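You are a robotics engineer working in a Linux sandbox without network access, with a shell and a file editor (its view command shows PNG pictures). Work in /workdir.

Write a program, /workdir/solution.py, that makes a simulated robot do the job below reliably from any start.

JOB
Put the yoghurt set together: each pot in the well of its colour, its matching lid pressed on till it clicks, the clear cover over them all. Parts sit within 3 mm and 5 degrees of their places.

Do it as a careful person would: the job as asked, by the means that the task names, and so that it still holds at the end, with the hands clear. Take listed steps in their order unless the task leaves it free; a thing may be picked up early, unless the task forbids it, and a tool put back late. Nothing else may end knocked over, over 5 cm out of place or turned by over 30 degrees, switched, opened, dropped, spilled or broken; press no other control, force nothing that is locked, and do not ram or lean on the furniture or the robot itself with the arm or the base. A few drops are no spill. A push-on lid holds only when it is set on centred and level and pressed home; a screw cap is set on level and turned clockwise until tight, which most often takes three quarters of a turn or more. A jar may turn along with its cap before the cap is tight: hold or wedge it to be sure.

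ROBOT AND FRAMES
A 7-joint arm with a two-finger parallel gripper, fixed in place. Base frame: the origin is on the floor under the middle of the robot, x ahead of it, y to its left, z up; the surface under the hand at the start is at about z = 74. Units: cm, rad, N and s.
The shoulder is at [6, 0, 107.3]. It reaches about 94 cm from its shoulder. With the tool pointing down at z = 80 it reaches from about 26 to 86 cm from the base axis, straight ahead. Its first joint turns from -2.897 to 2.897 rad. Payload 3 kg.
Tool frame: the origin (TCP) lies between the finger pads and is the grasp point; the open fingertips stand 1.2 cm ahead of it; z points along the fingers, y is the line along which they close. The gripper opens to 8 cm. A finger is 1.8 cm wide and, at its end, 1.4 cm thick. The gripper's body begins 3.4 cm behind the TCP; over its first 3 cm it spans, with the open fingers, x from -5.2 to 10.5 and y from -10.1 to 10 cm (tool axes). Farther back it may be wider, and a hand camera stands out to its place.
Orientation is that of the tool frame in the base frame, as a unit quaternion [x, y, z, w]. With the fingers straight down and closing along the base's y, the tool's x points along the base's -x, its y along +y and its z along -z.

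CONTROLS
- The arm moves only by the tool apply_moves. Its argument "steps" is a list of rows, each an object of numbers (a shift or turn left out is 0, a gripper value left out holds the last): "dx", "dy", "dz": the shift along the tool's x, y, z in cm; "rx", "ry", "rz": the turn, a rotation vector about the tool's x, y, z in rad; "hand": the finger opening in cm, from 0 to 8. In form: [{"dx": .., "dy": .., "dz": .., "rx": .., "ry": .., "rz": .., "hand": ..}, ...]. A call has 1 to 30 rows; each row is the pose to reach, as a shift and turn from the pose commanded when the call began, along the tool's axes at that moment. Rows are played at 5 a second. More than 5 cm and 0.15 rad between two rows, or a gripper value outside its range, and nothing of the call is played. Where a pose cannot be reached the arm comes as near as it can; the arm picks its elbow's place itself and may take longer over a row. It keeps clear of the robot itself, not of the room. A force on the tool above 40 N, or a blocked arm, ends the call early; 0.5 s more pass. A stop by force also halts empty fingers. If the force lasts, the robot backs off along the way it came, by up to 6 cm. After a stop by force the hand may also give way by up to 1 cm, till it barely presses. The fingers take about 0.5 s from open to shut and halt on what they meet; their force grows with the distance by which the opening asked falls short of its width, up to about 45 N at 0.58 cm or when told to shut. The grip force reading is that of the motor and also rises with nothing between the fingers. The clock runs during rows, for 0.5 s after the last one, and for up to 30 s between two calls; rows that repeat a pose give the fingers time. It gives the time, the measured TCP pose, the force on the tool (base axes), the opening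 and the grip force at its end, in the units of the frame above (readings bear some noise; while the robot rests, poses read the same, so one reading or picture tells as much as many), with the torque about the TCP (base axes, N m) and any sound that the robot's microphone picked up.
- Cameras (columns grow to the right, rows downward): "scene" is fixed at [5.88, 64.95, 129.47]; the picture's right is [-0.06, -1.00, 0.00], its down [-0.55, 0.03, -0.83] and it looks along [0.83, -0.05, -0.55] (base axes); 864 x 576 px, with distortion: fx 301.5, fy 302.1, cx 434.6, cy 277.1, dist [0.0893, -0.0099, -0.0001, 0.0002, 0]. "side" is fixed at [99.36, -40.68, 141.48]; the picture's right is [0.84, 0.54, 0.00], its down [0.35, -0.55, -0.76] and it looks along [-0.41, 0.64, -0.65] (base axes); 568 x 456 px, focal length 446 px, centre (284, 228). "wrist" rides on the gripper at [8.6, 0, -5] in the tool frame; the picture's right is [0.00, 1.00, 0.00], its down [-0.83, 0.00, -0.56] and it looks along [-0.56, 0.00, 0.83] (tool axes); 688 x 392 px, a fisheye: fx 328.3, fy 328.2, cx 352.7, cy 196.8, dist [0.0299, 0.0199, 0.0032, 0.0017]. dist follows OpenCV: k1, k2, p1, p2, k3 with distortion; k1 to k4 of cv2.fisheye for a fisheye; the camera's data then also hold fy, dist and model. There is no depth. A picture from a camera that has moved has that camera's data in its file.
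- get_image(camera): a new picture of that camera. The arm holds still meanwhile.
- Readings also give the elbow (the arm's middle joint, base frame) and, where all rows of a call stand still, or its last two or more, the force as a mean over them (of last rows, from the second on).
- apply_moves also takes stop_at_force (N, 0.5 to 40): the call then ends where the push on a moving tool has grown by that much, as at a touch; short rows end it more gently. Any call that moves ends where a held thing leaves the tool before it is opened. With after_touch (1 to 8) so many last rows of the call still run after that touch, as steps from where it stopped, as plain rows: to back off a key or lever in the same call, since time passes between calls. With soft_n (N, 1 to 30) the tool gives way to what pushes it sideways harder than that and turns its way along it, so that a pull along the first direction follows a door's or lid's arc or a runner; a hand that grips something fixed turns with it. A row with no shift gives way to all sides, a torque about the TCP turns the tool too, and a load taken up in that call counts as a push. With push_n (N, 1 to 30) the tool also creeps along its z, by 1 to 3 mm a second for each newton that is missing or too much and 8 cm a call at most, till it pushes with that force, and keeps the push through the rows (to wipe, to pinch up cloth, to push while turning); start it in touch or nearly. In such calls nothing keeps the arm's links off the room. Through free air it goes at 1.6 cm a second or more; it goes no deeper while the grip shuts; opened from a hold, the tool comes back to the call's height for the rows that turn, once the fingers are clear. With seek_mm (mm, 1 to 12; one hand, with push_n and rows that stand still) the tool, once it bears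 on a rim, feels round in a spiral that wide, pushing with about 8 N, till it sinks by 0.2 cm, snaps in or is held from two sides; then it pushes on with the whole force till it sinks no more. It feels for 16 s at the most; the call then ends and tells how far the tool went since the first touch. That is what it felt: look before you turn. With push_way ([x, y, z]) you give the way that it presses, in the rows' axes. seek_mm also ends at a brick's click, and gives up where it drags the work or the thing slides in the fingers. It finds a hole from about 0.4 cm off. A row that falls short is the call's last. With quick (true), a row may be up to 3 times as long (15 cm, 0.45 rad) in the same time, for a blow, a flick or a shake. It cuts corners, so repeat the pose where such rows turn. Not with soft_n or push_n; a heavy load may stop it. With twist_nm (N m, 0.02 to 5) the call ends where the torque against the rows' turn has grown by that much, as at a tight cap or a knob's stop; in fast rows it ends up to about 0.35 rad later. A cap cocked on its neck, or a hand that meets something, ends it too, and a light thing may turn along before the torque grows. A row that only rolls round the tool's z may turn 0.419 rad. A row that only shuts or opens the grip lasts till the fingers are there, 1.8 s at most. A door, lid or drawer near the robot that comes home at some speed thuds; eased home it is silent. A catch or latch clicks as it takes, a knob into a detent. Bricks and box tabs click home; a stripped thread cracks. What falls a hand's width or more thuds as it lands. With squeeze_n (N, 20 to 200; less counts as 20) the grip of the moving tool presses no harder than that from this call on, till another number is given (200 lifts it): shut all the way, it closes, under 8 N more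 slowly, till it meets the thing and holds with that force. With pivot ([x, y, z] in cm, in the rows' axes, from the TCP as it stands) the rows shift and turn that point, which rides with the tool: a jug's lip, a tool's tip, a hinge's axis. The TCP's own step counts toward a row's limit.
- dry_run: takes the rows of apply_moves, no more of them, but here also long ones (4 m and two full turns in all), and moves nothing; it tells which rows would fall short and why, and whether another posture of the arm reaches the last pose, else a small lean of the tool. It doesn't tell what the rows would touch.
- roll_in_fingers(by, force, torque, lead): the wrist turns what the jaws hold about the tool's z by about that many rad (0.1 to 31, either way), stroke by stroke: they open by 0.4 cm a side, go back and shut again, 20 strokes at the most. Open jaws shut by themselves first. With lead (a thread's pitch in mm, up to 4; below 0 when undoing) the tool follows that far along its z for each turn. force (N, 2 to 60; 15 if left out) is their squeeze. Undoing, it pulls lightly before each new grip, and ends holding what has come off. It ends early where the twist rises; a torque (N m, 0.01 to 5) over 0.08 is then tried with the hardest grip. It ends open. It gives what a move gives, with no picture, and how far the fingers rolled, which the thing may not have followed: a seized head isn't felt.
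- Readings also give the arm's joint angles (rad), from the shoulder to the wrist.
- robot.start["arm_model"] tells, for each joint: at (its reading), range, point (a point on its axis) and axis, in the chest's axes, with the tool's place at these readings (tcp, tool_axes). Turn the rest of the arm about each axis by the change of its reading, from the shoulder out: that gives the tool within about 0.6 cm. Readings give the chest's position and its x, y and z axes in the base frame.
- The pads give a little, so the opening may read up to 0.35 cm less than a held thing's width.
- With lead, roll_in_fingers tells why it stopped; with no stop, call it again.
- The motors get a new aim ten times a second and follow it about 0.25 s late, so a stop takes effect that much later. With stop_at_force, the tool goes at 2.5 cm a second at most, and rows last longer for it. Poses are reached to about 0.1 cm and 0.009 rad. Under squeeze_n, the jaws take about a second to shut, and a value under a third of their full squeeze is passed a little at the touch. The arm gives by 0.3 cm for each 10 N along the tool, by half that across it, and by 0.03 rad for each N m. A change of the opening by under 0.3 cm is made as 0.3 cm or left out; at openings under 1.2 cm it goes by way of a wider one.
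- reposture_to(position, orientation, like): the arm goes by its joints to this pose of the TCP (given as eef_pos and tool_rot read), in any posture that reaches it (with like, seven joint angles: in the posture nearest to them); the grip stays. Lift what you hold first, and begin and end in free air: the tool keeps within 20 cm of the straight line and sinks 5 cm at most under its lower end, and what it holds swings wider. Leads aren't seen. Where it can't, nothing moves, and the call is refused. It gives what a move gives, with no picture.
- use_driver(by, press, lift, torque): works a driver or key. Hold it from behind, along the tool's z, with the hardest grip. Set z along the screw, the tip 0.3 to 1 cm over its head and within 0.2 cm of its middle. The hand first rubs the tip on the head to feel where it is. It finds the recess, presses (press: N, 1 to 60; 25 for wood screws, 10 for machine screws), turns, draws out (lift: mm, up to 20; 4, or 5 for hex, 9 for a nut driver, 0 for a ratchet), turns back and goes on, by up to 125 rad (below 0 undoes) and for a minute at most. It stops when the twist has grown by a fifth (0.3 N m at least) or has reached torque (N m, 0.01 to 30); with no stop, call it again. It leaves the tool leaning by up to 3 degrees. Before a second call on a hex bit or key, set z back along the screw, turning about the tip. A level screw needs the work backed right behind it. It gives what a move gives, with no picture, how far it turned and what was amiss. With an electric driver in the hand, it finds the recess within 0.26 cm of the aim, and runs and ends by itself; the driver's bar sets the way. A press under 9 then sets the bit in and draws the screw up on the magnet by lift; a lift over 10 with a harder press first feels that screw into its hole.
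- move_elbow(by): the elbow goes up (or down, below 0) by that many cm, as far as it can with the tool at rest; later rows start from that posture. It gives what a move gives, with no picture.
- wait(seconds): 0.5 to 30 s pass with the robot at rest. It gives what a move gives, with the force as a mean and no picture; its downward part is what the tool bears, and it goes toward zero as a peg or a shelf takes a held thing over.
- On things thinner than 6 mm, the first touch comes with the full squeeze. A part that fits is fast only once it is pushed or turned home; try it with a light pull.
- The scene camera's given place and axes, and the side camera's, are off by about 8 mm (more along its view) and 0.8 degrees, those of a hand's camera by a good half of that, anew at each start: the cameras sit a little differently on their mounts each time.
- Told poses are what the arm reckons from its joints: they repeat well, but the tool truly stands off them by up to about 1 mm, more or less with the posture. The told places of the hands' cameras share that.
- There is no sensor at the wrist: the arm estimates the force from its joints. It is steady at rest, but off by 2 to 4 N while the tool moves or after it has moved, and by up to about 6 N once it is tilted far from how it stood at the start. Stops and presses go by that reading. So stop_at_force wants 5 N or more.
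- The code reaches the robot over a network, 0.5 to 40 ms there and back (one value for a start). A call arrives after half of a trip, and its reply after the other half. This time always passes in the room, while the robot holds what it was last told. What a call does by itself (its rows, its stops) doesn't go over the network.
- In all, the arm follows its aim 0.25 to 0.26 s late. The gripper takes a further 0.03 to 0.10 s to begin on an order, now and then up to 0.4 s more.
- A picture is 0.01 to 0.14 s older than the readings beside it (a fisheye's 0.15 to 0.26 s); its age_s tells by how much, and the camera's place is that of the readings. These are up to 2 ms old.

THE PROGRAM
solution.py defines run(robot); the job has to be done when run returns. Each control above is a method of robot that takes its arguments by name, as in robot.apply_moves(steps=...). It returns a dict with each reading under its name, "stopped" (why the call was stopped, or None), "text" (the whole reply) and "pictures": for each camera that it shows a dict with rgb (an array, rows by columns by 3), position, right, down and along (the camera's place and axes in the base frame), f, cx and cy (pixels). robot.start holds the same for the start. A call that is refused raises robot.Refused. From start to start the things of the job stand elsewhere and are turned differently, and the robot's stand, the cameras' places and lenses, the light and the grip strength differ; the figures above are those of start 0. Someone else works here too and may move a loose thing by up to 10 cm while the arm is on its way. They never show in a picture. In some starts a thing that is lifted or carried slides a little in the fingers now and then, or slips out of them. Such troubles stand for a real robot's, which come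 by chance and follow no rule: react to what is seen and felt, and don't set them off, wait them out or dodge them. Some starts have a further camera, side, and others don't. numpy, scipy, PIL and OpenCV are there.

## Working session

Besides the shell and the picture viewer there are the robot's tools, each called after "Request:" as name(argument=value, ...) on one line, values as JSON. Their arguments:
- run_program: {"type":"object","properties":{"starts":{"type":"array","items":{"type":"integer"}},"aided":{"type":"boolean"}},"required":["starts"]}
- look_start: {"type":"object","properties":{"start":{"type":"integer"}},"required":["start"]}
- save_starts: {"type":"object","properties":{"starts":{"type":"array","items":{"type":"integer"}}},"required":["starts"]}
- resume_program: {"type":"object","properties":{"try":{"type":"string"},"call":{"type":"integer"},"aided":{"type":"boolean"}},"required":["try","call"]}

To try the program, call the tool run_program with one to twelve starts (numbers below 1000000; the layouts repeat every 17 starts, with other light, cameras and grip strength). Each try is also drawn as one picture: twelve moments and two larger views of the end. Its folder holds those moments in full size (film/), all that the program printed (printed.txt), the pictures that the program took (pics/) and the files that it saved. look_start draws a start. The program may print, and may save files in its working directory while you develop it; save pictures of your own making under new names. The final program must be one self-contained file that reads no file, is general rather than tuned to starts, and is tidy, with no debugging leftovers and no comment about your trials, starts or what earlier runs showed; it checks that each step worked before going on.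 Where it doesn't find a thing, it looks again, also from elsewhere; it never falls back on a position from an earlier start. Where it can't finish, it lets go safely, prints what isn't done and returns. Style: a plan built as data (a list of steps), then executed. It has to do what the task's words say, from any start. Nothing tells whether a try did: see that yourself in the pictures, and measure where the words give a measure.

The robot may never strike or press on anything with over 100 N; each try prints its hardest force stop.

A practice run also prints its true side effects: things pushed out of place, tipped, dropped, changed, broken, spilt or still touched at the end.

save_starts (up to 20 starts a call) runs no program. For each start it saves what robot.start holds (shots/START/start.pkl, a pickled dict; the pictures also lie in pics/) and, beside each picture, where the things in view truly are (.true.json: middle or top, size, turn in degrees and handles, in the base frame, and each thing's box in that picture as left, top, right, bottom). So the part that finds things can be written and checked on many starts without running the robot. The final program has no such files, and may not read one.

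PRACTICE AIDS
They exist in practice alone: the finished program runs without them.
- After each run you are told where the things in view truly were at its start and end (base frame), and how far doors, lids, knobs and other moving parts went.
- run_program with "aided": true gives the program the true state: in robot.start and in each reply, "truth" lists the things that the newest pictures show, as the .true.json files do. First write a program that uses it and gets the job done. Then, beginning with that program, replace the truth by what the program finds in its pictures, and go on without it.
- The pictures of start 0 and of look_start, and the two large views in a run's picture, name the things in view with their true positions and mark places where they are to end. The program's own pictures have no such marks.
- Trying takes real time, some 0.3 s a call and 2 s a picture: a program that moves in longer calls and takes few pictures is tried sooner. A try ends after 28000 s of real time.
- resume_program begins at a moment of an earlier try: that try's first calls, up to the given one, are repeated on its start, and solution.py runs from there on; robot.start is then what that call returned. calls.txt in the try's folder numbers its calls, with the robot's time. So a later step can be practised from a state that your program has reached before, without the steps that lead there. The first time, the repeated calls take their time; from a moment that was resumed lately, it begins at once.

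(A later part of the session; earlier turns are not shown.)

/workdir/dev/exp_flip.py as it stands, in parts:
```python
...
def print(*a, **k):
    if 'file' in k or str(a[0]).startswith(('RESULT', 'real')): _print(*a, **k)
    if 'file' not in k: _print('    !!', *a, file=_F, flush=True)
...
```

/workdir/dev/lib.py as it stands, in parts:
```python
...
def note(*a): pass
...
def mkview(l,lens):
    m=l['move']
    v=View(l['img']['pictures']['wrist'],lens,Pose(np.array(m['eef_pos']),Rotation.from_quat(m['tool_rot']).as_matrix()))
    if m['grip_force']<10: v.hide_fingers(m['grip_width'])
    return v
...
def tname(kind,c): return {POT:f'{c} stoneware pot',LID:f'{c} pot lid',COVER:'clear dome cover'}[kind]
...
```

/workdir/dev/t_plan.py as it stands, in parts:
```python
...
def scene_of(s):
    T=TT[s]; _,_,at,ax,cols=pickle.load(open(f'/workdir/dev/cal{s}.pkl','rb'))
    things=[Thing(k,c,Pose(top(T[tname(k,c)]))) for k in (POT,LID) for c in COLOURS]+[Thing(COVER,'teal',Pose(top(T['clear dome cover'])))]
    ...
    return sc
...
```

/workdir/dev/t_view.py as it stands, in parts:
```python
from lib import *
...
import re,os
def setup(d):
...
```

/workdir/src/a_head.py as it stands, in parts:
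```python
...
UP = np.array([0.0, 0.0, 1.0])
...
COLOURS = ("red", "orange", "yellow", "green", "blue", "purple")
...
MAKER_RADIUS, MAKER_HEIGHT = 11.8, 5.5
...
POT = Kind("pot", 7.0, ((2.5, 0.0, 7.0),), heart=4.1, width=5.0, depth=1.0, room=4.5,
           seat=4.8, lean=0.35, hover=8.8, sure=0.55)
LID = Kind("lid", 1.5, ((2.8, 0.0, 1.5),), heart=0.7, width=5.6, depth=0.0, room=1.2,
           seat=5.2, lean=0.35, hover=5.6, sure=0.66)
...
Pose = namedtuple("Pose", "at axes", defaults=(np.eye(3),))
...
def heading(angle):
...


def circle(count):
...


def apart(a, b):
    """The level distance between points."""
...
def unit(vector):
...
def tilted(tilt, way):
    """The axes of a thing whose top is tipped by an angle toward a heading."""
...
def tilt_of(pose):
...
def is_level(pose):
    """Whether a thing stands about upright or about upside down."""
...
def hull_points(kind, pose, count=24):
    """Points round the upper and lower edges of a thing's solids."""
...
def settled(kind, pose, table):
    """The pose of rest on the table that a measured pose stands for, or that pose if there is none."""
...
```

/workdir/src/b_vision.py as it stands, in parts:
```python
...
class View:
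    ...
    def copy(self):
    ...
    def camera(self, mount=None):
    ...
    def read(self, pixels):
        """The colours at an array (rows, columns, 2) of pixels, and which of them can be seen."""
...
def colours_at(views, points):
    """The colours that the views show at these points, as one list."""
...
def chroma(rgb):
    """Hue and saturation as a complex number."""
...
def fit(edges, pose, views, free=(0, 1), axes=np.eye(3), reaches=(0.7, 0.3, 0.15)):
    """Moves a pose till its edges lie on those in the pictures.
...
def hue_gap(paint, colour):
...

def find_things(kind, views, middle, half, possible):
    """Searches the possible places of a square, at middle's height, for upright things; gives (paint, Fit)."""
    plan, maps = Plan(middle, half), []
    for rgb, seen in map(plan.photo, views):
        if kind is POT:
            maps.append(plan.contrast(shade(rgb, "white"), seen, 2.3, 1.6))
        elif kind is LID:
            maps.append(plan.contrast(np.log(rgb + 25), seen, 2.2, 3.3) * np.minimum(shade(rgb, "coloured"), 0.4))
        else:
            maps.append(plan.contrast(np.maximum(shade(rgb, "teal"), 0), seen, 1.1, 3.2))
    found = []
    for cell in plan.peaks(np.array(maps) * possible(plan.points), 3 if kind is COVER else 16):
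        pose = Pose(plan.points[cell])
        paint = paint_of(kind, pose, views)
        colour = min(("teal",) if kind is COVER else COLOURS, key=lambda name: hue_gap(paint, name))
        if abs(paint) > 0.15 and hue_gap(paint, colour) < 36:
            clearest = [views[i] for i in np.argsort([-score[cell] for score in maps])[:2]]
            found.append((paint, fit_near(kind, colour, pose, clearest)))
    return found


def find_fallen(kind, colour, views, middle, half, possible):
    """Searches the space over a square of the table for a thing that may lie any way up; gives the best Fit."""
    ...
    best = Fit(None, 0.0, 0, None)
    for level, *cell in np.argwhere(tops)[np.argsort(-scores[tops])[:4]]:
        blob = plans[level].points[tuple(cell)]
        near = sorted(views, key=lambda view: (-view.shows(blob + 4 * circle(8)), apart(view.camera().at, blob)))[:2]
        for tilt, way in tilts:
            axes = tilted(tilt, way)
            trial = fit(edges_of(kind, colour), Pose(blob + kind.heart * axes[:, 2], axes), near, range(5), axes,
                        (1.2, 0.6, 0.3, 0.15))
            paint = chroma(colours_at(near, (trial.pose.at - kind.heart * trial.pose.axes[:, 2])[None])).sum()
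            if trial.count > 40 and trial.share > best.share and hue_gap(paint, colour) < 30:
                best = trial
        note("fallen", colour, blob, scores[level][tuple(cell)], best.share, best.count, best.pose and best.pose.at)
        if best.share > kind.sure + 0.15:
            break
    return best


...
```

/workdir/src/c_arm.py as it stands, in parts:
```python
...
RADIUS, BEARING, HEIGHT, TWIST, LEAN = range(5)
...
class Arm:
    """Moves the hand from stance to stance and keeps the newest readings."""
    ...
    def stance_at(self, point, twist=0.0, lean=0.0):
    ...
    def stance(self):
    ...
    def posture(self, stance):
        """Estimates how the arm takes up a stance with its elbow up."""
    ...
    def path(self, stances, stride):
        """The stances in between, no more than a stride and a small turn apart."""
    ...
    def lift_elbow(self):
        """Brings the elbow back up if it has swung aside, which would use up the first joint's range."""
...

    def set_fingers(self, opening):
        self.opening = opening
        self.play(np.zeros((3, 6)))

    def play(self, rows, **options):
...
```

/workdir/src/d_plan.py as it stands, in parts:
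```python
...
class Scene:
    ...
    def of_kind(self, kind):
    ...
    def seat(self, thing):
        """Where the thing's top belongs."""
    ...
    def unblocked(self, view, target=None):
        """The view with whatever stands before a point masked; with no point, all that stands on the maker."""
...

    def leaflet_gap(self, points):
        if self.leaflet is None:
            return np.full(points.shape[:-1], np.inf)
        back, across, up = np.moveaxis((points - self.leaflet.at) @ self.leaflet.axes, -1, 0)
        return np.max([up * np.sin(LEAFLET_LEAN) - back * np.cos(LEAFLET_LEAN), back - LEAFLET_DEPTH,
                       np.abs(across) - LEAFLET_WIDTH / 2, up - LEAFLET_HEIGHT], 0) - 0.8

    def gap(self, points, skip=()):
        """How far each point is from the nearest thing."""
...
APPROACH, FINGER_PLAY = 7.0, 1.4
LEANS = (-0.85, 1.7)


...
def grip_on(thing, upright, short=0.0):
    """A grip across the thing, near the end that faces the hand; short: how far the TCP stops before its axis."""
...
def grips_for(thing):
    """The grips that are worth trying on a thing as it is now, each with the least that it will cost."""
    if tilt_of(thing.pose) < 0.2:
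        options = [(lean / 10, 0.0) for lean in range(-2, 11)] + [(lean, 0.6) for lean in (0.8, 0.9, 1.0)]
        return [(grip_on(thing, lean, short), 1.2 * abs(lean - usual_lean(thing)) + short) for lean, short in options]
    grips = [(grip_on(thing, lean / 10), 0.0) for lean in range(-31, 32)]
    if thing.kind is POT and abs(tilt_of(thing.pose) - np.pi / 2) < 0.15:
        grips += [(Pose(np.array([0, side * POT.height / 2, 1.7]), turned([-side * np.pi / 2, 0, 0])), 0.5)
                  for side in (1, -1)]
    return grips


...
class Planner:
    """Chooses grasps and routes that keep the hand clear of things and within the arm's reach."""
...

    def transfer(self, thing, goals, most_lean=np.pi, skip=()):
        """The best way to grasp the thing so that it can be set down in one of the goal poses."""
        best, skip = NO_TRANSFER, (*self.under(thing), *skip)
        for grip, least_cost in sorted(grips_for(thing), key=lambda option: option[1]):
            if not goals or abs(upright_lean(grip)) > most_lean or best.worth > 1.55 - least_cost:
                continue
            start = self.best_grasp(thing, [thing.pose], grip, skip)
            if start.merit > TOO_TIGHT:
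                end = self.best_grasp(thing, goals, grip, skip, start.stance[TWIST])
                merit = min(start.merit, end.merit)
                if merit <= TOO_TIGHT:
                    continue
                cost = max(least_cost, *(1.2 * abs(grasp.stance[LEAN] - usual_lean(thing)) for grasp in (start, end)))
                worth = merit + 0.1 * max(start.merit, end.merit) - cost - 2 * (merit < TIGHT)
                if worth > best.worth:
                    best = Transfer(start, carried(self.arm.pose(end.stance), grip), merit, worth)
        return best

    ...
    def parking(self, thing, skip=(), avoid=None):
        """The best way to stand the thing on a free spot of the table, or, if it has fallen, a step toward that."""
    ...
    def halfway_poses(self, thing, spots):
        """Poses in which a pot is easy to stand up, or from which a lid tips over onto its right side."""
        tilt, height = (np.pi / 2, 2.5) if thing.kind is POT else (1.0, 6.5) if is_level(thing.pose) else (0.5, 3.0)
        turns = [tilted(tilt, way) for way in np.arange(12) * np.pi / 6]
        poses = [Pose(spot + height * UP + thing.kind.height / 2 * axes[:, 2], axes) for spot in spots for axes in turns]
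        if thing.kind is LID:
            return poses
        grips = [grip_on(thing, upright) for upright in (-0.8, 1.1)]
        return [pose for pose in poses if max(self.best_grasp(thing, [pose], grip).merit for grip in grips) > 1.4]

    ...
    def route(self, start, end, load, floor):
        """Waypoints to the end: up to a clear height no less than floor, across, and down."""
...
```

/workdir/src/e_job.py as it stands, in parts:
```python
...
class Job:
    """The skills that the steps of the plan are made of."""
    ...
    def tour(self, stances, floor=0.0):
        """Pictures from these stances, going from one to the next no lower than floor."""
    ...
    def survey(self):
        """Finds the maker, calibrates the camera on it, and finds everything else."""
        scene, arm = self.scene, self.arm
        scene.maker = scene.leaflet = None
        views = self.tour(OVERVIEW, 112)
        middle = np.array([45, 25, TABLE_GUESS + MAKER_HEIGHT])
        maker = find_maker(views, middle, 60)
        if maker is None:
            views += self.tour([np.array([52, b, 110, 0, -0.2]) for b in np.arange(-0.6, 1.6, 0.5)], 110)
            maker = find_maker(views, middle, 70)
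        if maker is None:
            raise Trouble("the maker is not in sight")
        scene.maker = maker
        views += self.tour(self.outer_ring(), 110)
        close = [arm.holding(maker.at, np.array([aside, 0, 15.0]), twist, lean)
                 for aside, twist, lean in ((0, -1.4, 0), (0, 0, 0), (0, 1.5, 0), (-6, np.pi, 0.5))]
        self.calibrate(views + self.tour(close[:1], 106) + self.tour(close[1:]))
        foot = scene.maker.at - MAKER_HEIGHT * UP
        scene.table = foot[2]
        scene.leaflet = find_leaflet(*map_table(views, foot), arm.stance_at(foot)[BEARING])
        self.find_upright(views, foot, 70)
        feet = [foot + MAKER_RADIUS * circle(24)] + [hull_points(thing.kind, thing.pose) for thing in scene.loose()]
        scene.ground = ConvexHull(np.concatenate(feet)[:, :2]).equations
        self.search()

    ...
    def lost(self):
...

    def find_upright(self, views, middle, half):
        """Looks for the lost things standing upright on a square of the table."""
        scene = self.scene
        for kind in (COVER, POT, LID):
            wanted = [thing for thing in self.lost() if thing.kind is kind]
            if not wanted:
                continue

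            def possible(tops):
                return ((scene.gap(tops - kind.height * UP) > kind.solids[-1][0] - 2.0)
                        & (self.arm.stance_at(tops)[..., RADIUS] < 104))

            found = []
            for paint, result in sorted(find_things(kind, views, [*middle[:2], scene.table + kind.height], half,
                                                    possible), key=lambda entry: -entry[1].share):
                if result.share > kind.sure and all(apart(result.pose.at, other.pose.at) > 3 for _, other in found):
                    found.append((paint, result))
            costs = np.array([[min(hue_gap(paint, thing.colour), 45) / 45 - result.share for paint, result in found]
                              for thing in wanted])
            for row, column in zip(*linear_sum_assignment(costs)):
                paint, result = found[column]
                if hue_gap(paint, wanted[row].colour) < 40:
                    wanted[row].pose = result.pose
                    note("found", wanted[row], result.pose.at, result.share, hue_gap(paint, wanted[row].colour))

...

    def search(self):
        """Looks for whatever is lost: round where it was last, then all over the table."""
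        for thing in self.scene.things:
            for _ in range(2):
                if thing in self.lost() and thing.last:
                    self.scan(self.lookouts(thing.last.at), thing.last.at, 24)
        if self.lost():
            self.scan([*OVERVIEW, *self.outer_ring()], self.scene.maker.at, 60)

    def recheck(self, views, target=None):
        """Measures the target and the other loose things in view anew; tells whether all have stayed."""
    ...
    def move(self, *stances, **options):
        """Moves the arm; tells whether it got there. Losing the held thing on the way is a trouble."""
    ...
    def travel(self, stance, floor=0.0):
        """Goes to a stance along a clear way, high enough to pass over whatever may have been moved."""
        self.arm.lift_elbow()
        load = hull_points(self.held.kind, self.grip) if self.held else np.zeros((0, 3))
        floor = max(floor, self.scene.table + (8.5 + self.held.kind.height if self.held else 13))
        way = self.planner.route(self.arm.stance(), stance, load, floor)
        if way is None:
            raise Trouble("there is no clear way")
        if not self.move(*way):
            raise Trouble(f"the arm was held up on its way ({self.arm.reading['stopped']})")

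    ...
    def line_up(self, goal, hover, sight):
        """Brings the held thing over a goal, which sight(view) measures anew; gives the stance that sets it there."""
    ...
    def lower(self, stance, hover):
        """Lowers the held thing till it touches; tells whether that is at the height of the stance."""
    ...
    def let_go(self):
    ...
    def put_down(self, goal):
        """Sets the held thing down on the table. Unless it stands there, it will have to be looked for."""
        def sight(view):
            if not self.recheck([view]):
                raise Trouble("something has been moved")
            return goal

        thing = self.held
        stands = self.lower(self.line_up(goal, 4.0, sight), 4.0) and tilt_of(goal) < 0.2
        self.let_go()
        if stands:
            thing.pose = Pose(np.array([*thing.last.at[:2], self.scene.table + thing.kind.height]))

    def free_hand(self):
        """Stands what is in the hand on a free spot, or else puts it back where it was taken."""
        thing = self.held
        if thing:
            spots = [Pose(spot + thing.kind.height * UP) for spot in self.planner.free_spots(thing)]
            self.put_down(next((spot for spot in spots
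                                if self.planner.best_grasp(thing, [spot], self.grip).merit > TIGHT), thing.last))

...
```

View /workdir/v/a.png

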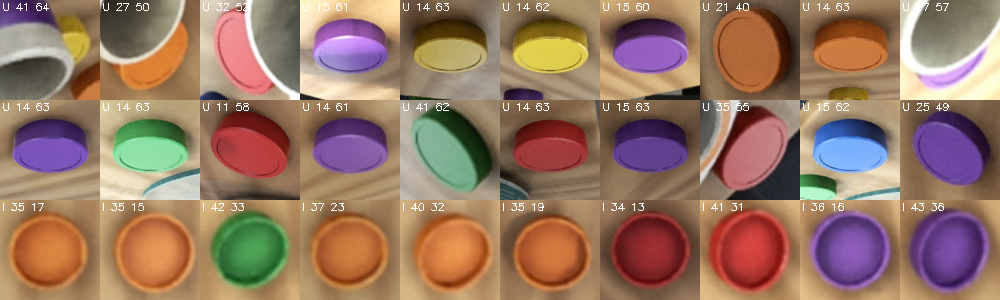

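```bash
cd /workdir && python3 - <<'EOF'
p='src/b_vision.py'; s=open(p).read()
s=s.replace('''def find_things(kind, views, middle, half, possible):''','''def passes_for(paint, colour, rivals=COLOURS):
    return hue_gap(paint, colour) < min([34, *(hue_gap(paint, rival) for rival in rivals)]) + 6


def right_way_round(pose, views):
    """A lid's pose, or the upturned one that has the same outline. Its top is evenly shaded, its hollow isn't."""
    def unevenness(face):
        levels = [np.log(colours_at([view], face.at + points @ face.axes.T).max(1) + 10) for view in views
                  if unit(view.camera().at - face.at) @ face.axes[:, 2] > 0.4]
        return min((np.std(level - (points + UP) @ np.linalg.pinv(points + UP) @ level)
                    for level in levels if len(level) == len(points)), default=0.055)

    points = np.concatenate([radius * circle(int(8 * radius) + 4) for radius in np.linspace(0.4, 2.0, 5)])
    return min(pose, Pose(pose.at - LID.height * pose.axes[:, 2], pose.axes * [1, -1, -1]), key=unevenness)


def find_things(kind, views, middle, half, possible):''')
old=s[s.index("            paint = chroma(colours_at(near, (trial.pose.at"):s.index('        note("fallen"')]
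new='''            heart = (trial.pose.at - kind.heart * trial.pose.axes[:, 2])[None]
            if (trial.count > 40 and trial.share > best.share and possible(heart).all()
                    and passes_for(chroma(colours_at(near, heart)).sum(), colour)):
                best = trial
'''
s=s.replace(old,new)
open(p,'w').write(s)

p='src/c_arm.py'; s=open(p).read()
s=s.replace('''    def set_fingers(self, opening):''','''    def flipped(self):
        return abs(self.reading["joint angles"][2]) > 1.3

    def unflip(self, stance):
        """Goes by the joints to a stance in free air, with the shoulder the usual way round."""
        (at, axes), (bearing, *wrist) = self.pose(stance), self.posture(stance).joints.tolist()
        self.reading = self.robot.reposture_to(position=at.tolist(), like=[bearing, 0.0, 0.0, 2.0, *wrist],
                                               orientation=Rotation.from_matrix(axes).as_quat().tolist())

    def set_fingers(self, opening):''')
open(p,'w').write(s)

p='src/d_plan.py'; s=open(p).read()
s=s.replace("grips = [(grip_on(thing, lean / 10), 0.0) for lean in range(-31, 32)]","grips = [(grip_on(thing, lean * np.pi / 32), 0.0) for lean in range(-31, 33)]")
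s=s.replace("def transfer(self, thing, goals, most_lean=np.pi, skip=()):","def transfer(self, thing, goals, most_lean=np.inf, skip=()):")
s=s.replace("else (1.0, 6.5) if is_level(thing.pose) else (0.5, 3.0)","else FLIP if tilt_of(thing.pose) > 2.3 else (0.5, 2.6)")
s=s.replace("LEANS = (-0.85, 1.7)","LEANS = (-0.85, 1.7)\nFLIP = (1.1, 7.0)")
open(p,'w').write(s)

p='src/e_job.py'; s=open(p).read()
s=s.replace("    def find_upright(self, views, middle, half):\n        \"\"\"Looks for the lost things standing upright on a square of the table.\"\"\"",
"    def find_standing(self, views, middle, half, doubt=0.0):\n        \"\"\"Looks for the lost things standing on a square of the table; doubt asks for a better fit.\"\"\"")
s=s.replace("self.find_upright(views, foot, 70)","self.find_standing(views, foot, 70)")
s=s.replace("if result.share > kind.sure and all(apart(result.pose.at, other.pose.at) > 3 for _, other in found):",
"if result.share > kind.sure + doubt and all(apart(result.pose.at, other.pose.at) > 3 for _, other in found):")
old=s[s.index("            for row, column in zip(*linear_sum_assignment(costs)):"):s.index("    def search(self):")]
new='''            rivals = [thing.colour for thing in scene.of_kind(kind) if thing not in wanted]
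            for row, column in zip(*linear_sum_assignment(costs)):
                paint, result = found[column]
                if passes_for(paint, wanted[row].colour, rivals):
                    self.locate(wanted[row], result.pose, views)
                    note("found", wanted[row], result.pose.at, result.share, hue_gap(paint, wanted[row].colour), tilt_of(wanted[row].pose))

    def locate(self, thing, pose, views):
        if thing.kind is LID:
            pose = right_way_round(pose, [self.scene.unblocked(view, pose.at) for view in views])
        thing.pose = settled(thing.kind, pose, self.scene.table)

    def scan(self, stances, middle, half):
        """Looks at a square of the table for the lost things, whichever way up they are."""
        scene, views = self.scene, self.tour(stances)
        self.recheck(views)
        self.find_standing(views, middle, half, doubt=0.18)
        for thing in self.lost():
            result = find_fallen(thing.kind, thing.colour, views, np.array([*middle[:2], scene.table]), half, scene.is_free)
            if result.share > thing.kind.sure - 0.05:
                self.locate(thing, result.pose, views)
                note("lying", thing, thing.pose.at, tilt_of(thing.pose), result.share)
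        self.find_standing(views, middle, half)

'''
s=s.replace(old,new)
old=s[s.index("        self.arm.lift_elbow()\n"):s.index("        if way is None:")]
new='''        arm, load = self.arm, hull_points(self.held.kind, self.grip) if self.held else np.zeros((0, 3))
        if arm.flipped():
            aloft = np.array([54, arm.stance()[BEARING], 110, 0, 0])
            self.move(*self.planner.route(arm.stance(), aloft, load, 104) or [aloft])
            if arm.stance()[HEIGHT] > 103:
                arm.unflip(aloft)
        arm.lift_elbow()
        floor = max(floor, self.scene.table + (8.5 + self.held.kind.height if self.held else 13))
        way = self.planner.route(arm.stance(), stance, load, floor)
'''
s=s.replace(old,new)
old=s[s.index("        thing = self.held\n        stands ="):s.index("    def free_hand(self):")]
new='''        self.lower(self.line_up(goal, 4.0, sight), 4.0)
        self.let_go()

'''
s=s.replace(old,new)
s=s.replace('"""Sets the held thing down on the table. Unless it stands there, it will have to be looked for."""','"""Sets the held thing down on the table, where it counts as lost till it has been seen."""')
open(p,'w').write(s)

p='src/d_plan.py'; s=open(p).read()
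s=s.replace('''    def leaflet_gap(self, points):''','''    def is_free(self, points):
        """Whether each point lies over the table and outside the maker and the known things."""
        free = (points[..., 2] > self.table) & (self.leaflet_gap(points) > -1.5)
        free &= (apart(points, self.maker.at) > MAKER_RADIUS - 0.5) | (points[..., 2] > self.maker.at[2])
        for thing in self.things:
            if thing.pose is not None:
                inner = (points - thing.pose.at) @ thing.pose.axes
                for radius, top, bottom in thing.kind.solids:
                    free &= (apart(inner, 0) > radius) | (inner[..., 2] > -top) | (inner[..., 2] < -bottom)
        return free

    def leaflet_gap(self, points):''')
open(p,'w').write(s)
EOF
cd dev && cat > t_scan.py <<'EOF'
from t_view import *
from t_plan import R
def true_pose(t,kind,table):
    if t['tilt']<3 or t['tilt']>177:
        ax=tilted(np.pi*(t['tilt']>90),0); return Pose(np.array(t['centre'])+kind.height/2*ax[:,2],ax)
def job_at(L,lens,mk,w,i):
    job=Job(R); job.lens=lens; sc=job.scene; sc.maker,sc.wells,sc.table=mk,w,mk.at[2]-5.5
    T={t['name']:t for l in L[:i+1] for t in l['img']['truth']}
    for t in sc.things:
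        t.pose=true_pose(T[tname(t.kind,t.colour)],t.kind,sc.table); t.home=t.pose is not None and np.linalg.norm(t.pose.at-sc.seat(t))<.4
    return job,T
if __name__=='__main__':
  for d in sys.argv[1:]:
    L,lens,mk,w=setup(d); M=open('/workdir/runs/'+os.path.basename(d)[:-4]+'/moves.txt').read().split('\n'); out=[]
    for ln in M:
        if ' picture ' in ln: i=int(ln.split()[-1])
        m=re.search(r'# (found|lying) (\w+ pot|\w+ lid|cover)',ln)
        if m and i>12:
            job,T=job_at(L,lens,mk,w,i); t=next(t for t in job.scene.things if str(t)==m.group(2)); tr=T[tname(t.kind,t.colour)]; t.pose=None; t.home=False
            job.tour=lambda s:[mkview(l,lens) for l in L[i-2:i+1]]; log=[]
            Job.scan.__globals__['note']=lambda *a:log.append(a); t0=time.time()
            job.scan(None,np.array(tr['centre']),24)
            r=[a for a in log if a[0] in('found','lying') and a[1] is t]
            out.append(f"{t} {tr['tilt']}: "+('NONE '+str([round(a[4],2) for a in log if a[0]=='fallen']) if t.pose is None else '%s %.0f e=%.2f s=%.2f'%(r[0][0],np.degrees(tilt_of(t.pose)),np.linalg.norm(t.pose.at-t.kind.height/2*t.pose.axes[:,2]-tr['centre']),r[0][3 if r[0][0]=='found' else 4]))+' '+str([(str(a[1]),round(a[3],2)) for a in log if a[0]=='check' and a[3]<.62] or ''))
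    print(d[-6:-4],'; '.join(out))
EOF
export OMP_NUM_THREADS=1; (python3 t_scan.py ../keep/016_start6*.pkl & python3 t_scan.py ../keep/016_start7*.pkl; wait)
cat > t_lying.py <<'EOF'
from t_plan import *
rng=np.random.default_rng(0); out=[]; mode=sys.argv[1]
if len(sys.argv)>2: Planner.parking.__globals__['FLIP']=eval(sys.argv[2])
for s in range(17):
  for k in range(2):
    sc=scene_of(s); arm=Arm(R); P=Planner(arm,sc); kind=LID if mode=='lid' else POT
    order=[t for kd in (POT,LID) for t in sorted(sc.of_kind(kd),key=lambda t:arm.stance_at(t.pose.at)[0])]; i=rng.integers(6)+6*(kind is LID); t=order[i]
    for o in order[:i]: o.pose=Pose(sc.seat(o)); o.home=True
    home=t.pose.at.copy()
    while 1:
        way=rng.uniform(0,2*np.pi); m=home+rng.uniform(*((4,10) if mode=='lying' else (0,5)))*heading(rng.uniform(0,7)); m[2]=76.5 if mode=='lying' else 74+kind.height/2
        ax=tilted(np.pi/2 if mode=='lying' else np.pi,way); t.pose=Pose(m+kind.height/2*ax[:,2],ax)
        if sc.gap(hull_points(kind,t.pose),(t,)).min()>0: break
    t0=time.time(); st=arm.stance_at(m)
    msg,_,ok=play(P,t,np.array([50,st[1],105,0,0])); out.append(ok)
    if not ok or (k==0 and s%4==0): print(s,msg,'t=%.0f'%(time.time()-t0),flush=True)
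print(sys.argv[1:],np.mean(out))
EOF
(timeout 500 python3 t_lying.py lid > /tmp/a.txt & timeout 500 python3 t_lying.py lid '(1.62,2.85)' > /tmp/b.txt; wait); cut -c1-330 /tmp/a.txt /tmp/b.txt
```

```text
70 red lid 180: lying 180 e=0.08 s=0.95 ; blue lid 180: lying 155 e=0.50 s=0.95 ; green lid 180: lying 180 e=0.13 s=0.99 ; yellow lid 180: found 180 e=0.09 s=0.93 ; orange lid 180: lying 180 e=0.14 s=0.96 [('red lid', np.float64(0.59))]; purple lid 0: found 0 e=0.20 s=0.99 
71 red lid 180: found 180 e=0.08 s=0.77 ; blue lid 180: lying 143 e=0.59 s=0.97 ; green lid 180: lying 165 e=0.04 s=0.85 
75 cover 0: found 0 e=0.18 s=0.63 ; yellow lid 180: lying 144 e=0.17 s=0.85 ; orange lid 180: lying 180 e=0.13 s=0.86 ; red lid 180: lying 180 e=0.11 s=0.91 ; blue lid 180: lying 148 e=0.47 s=0.88 ; purple lid 180: lying 180 e=0.21 s=0.97 ; green lid 180: lying 180 e=0.29 s=0.93 
64 green pot 0: found 0 e=0.14 s=0.83 ; green pot 0: found 0 e=0.11 s=0.89 ; red pot 90: lying 90 e=0.56 s=0.71 ; yellow pot 0: found 0 e=0.13 s=0.86 ; purple lid 180: found 180 e=0.17 s=0.85 ; red lid 180: found 180 e=0.19 s=0.86 ; blue lid 180: lying 156 e=0.27 s=0.92 ; purple lid 180: lying 180 e=0.15 s=0.89 ; green lid 180: lying 133 e=0.57 s=0.88 ; blue lid 180: lying 180 e=0.22 s=0.96 ; green lid 180: lying 180 e=0.18 s=0.92 
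65 orange lid 180: lying 180 e=0.12 s=0.92 ; purple lid 180: lying 122 e=0.20 s=0.88 ; yellow lid 180: found 180 e=0.33 s=0.85 ; red lid 180: lying 180 e=0.14 s=0.95 ; blue lid 180: lying 168 e=0.25 s=0.95 ; green lid 180: lying 180 e=0.17 s=0.90 
67 purple lid 180: lying 180 e=0.19 s=0.92 ; purple lid 180: lying 150 e=0.04 s=0.82 ; blue lid 180: lying 180 e=0.21 s=0.88 ; orange lid 180: lying 180 e=0.16 s=0.85 ; green lid 180: lying 168 e=0.19 s=0.92 ; yellow lid 180: found 180 e=0.18 s=0.84 
0  [green lid r=78 park m=1.6,1.4 [ 0.5 -0.5]->[62.8 -1.7  1.6]] t=1
1  [green lid r=90 STUCK] t=1
3  [yellow lid r=32 STUCK] t=4
4  [red lid r=62 park m=1.6,1.4 [ 0.6 -0.5]->[54.7 -1.4  1.6]] t=1
8  [green lid r=70 park m=1.6,1.4 [ 0.1 -0.5]->[69.  -1.6  1.6]] t=1
12  [purple lid r=44 park m=1.2,1.4 [ 1.2 -0.5]->[36.3  1.9  1.6]] t=1
16  [yellow lid r=73 park m=1.6,1.4 [-1.1 -0.5]->[62.2  1.4  1.6]] t=1
['lid'] 0.9411764705882353
0  [green lid r=78 park m=1.6,1.6 [ 0.5 -0.5]->[71.5 -1.5  1. ]] t=1
1  [green lid r=90 STUCK] t=1
3  [yellow lid r=32 STUCK] t=4
4  [red lid r=62 park m=1.6,1.6 [ 0.6 -0.5]->[59.8 -1.3  1. ]] t=1
8  [green lid r=70 park m=1.6,1.6 [ 0.1 -0.5]->[59.3 -1.1  1. ]] t=1
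12  [purple lid r=44 park m=1.2,1.6 [ 1.2 -0.5]->[38.8  1.7  1. ]] t=1
16  [yellow lid r=73 park m=1.6,1.6 [-1.1 -0.5]->[66.8 -1.3  1. ]] t=1
['lid', '(1.62,2.85)'] 0.9411764705882353
```

```bash
cd /workdir && ls -la . src dev keep && wc -l src/* && cat dev/build.sh
```

```text
.:
total 124
drwxr-xr-x 11 agent agent  4096 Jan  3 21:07 .
drwxr-xr-x 22 root  root   4096 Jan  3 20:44 ..
drwxr-xr-x  2 agent agent  4096 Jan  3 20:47 __pycache__
drwxr-xr-x  2 agent agent  4096 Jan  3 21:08 dev
drwxr-xr-x  2 agent agent  4096 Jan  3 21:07 keep
drwxr-xr-x  2 agent agent  4096 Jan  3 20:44 pics
drwxr-xr-x 58 agent agent  4096 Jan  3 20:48 runs
drwxr-xr-x 39 agent agent  4096 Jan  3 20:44 shots
-rw-r--r--  1 agent agent 76326 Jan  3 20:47 solution.py
drwxr-xr-x  2 agent agent  4096 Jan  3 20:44 src
drwxr-xr-x  3 agent agent  4096 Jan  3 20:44 start0
-rw-r--r--  1 agent agent   648 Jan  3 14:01 tools_list.py
drwxr-xr-x  2 agent agent  4096 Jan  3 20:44 v

dev:
total 252
drwxr-xr-x  2 agent agent  4096 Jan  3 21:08 .
drwxr-xr-x 11 agent agent  4096 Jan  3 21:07 ..
-rw-r--r--  1 agent agent  2795 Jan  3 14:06 base.py
-rwxr-xr-x  1 agent agent   271 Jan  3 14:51 build.sh
-rw-r--r--  1 agent agent   485 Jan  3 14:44 cal0.pkl
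-rw-r--r--  1 agent agent  2024 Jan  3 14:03 cal0.py
-rw-r--r--  1 agent agent   485 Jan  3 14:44 cal1.pkl
-rw-r--r--  1 agent agent   485 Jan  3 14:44 cal10.pkl
-rw-r--r--  1 agent agent   485 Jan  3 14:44 cal11.pkl
-rw-r--r--  1 agent agent   485 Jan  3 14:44 cal12.pkl
-rw-r--r--  1 agent agent   485 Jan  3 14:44 cal13.pkl
-rw-r--r--  1 agent agent   485 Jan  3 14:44 cal14.pkl
-rw-r--r--  1 agent agent   485 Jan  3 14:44 cal15.pkl
-rw-r--r--  1 agent agent   485 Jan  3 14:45 cal16.pkl
-rw-r--r--  1 agent agent   485 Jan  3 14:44 cal2.pkl
-rw-r--r--  1 agent agent   485 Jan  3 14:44 cal3.pkl
-rw-r--r--  1 agent agent   485 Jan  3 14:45 cal37.pkl
-rw-r--r--  1 agent agent   485 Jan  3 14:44 cal4.pkl
-rw-r--r--  1 agent agent   485 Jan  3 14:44 cal5.pkl
-rw-r--r--  1 agent agent   485 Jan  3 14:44 cal6.pkl
-rw-r--r--  1 agent agent   485 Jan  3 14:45 cal7.pkl
-rw-r--r--  1 agent agent   485 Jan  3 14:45 cal8.pkl
-rw-r--r--  1 agent agent   485 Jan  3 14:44 cal9.pkl
-rw-r--r--  1 agent agent   264 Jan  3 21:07 data.py
-rw-r--r--  1 agent agent  1708 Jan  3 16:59 drops.py
-rw-r--r--  1 agent agent   629 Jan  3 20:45 drops_report.py
-rw-r--r--  1 agent agent 19037 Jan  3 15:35 e_job_old.txt
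-rw-r--r--  1 agent agent  2623 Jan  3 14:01 exp1.py
-rw-r--r--  1 agent agent  2173 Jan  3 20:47 exp_flip.py
-rw-r--r--  1 agent agent  2994 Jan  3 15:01 hook.py
-rw-r--r--  1 agent agent   490 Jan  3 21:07 keep.py
-rw-r--r--  1 agent agent  1393 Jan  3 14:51 lib.py
-rw-r--r--  1 agent agent  1496 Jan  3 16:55 stats.py
-rw-r--r--  1 agent agent   520 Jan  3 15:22 t.py
-rw-r--r--  1 agent agent   741 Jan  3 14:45 t2.py
-rw-r--r--  1 agent agent   957 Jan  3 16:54 t_cal.py
-rw-r--r--  1 agent agent   769 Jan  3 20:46 t_flip.py
-rw-r--r--  1 agent agent  2001 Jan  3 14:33 t_geom.py
-rw-r--r--  1 agent agent   423 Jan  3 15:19 t_ik.py
-rw-r--r--  1 agent agent  1840 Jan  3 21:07 t_inv.py
-rw-r--r--  1 agent agent   946 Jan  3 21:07 t_inv2.py
-rw-r--r--  1 agent agent  1090 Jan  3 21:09 t_lying.py
-rw-r--r--  1 agent agent  1196 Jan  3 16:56 t_mc.py
-rw-r--r--  1 agent agent  2390 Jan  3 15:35 t_plan.py
-rw-r--r--  1 agent agent  1756 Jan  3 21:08 t_scan.py
-rw-r--r--  1 agent agent  1853 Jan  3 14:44 t_survey.py
-rw-r--r--  1 agent agent   690 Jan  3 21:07 t_view.py
-rw-r--r--  1 agent agent 41862 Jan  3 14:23 truth.pkl
-rw-r--r--  1 agent agent  1611 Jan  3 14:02 vis0.py

keep:
total 60512
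drwxr-xr-x  2 agent agent     4096 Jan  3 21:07 .
drwxr-xr-x 11 agent agent     4096 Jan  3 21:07 ..
-rw-r--r--  1 agent agent      487 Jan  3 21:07 016_start64.lens
-rw-r--r--  1 agent agent 14240970 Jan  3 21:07 016_start64.pkl
-rw-r--r--  1 agent agent      487 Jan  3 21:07 016_start65.lens
-rw-r--r--  1 agent agent  8969919 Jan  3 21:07 016_start65.pkl
-rw-r--r--  1 agent agent      487 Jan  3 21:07 016_start67.lens
-rw-r--r--  1 agent agent  8970010 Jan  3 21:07 016_start67.pkl
-rw-r--r--  1 agent agent      487 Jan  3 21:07 016_start70.lens
-rw-r--r--  1 agent agent 10524443 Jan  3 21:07 016_start70.pkl
-rw-r--r--  1 agent agent      487 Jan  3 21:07 016_start71.lens
-rw-r--r--  1 agent agent  9396425 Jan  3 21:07 016_start71.pkl
-rw-r--r--  1 agent agent      487 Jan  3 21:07 016_start75.lens
-rw-r--r--  1 agent agent  9820629 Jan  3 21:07 016_start75.pkl

src:
total 92
drwxr-xr-x  2 agent agent  4096 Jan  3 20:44 .
drwxr-xr-x 11 agent agent  4096 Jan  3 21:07 ..
-rw-r--r--  1 agent agent  5331 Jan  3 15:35 a_head.py
-rw-r--r--  1 agent agent 21576 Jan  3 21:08 b_vision.py
-rw-r--r--  1 agent agent  7879 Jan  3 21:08 c_arm.py
-rw-r--r--  1 agent agent 16441 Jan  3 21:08 d_plan.py
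-rw-r--r--  1 agent agent 22551 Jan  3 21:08 e_job.py
  147 src/a_head.py
  401 src/b_vision.py
  145 src/c_arm.py
  311 src/d_plan.py
  444 src/e_job.py
 1448 total
#!/bin/bash
# dev build: sources + hook ; "final": sources without note() lines
cd /workdir
if [ "$1" = final ]; then cat src/*.py | grep -v '^\s*note(' > solution.py; else cat src/*.py dev/hook.py > solution.py; fi
python3 -m py_compile solution.py && wc -l solution.py
```

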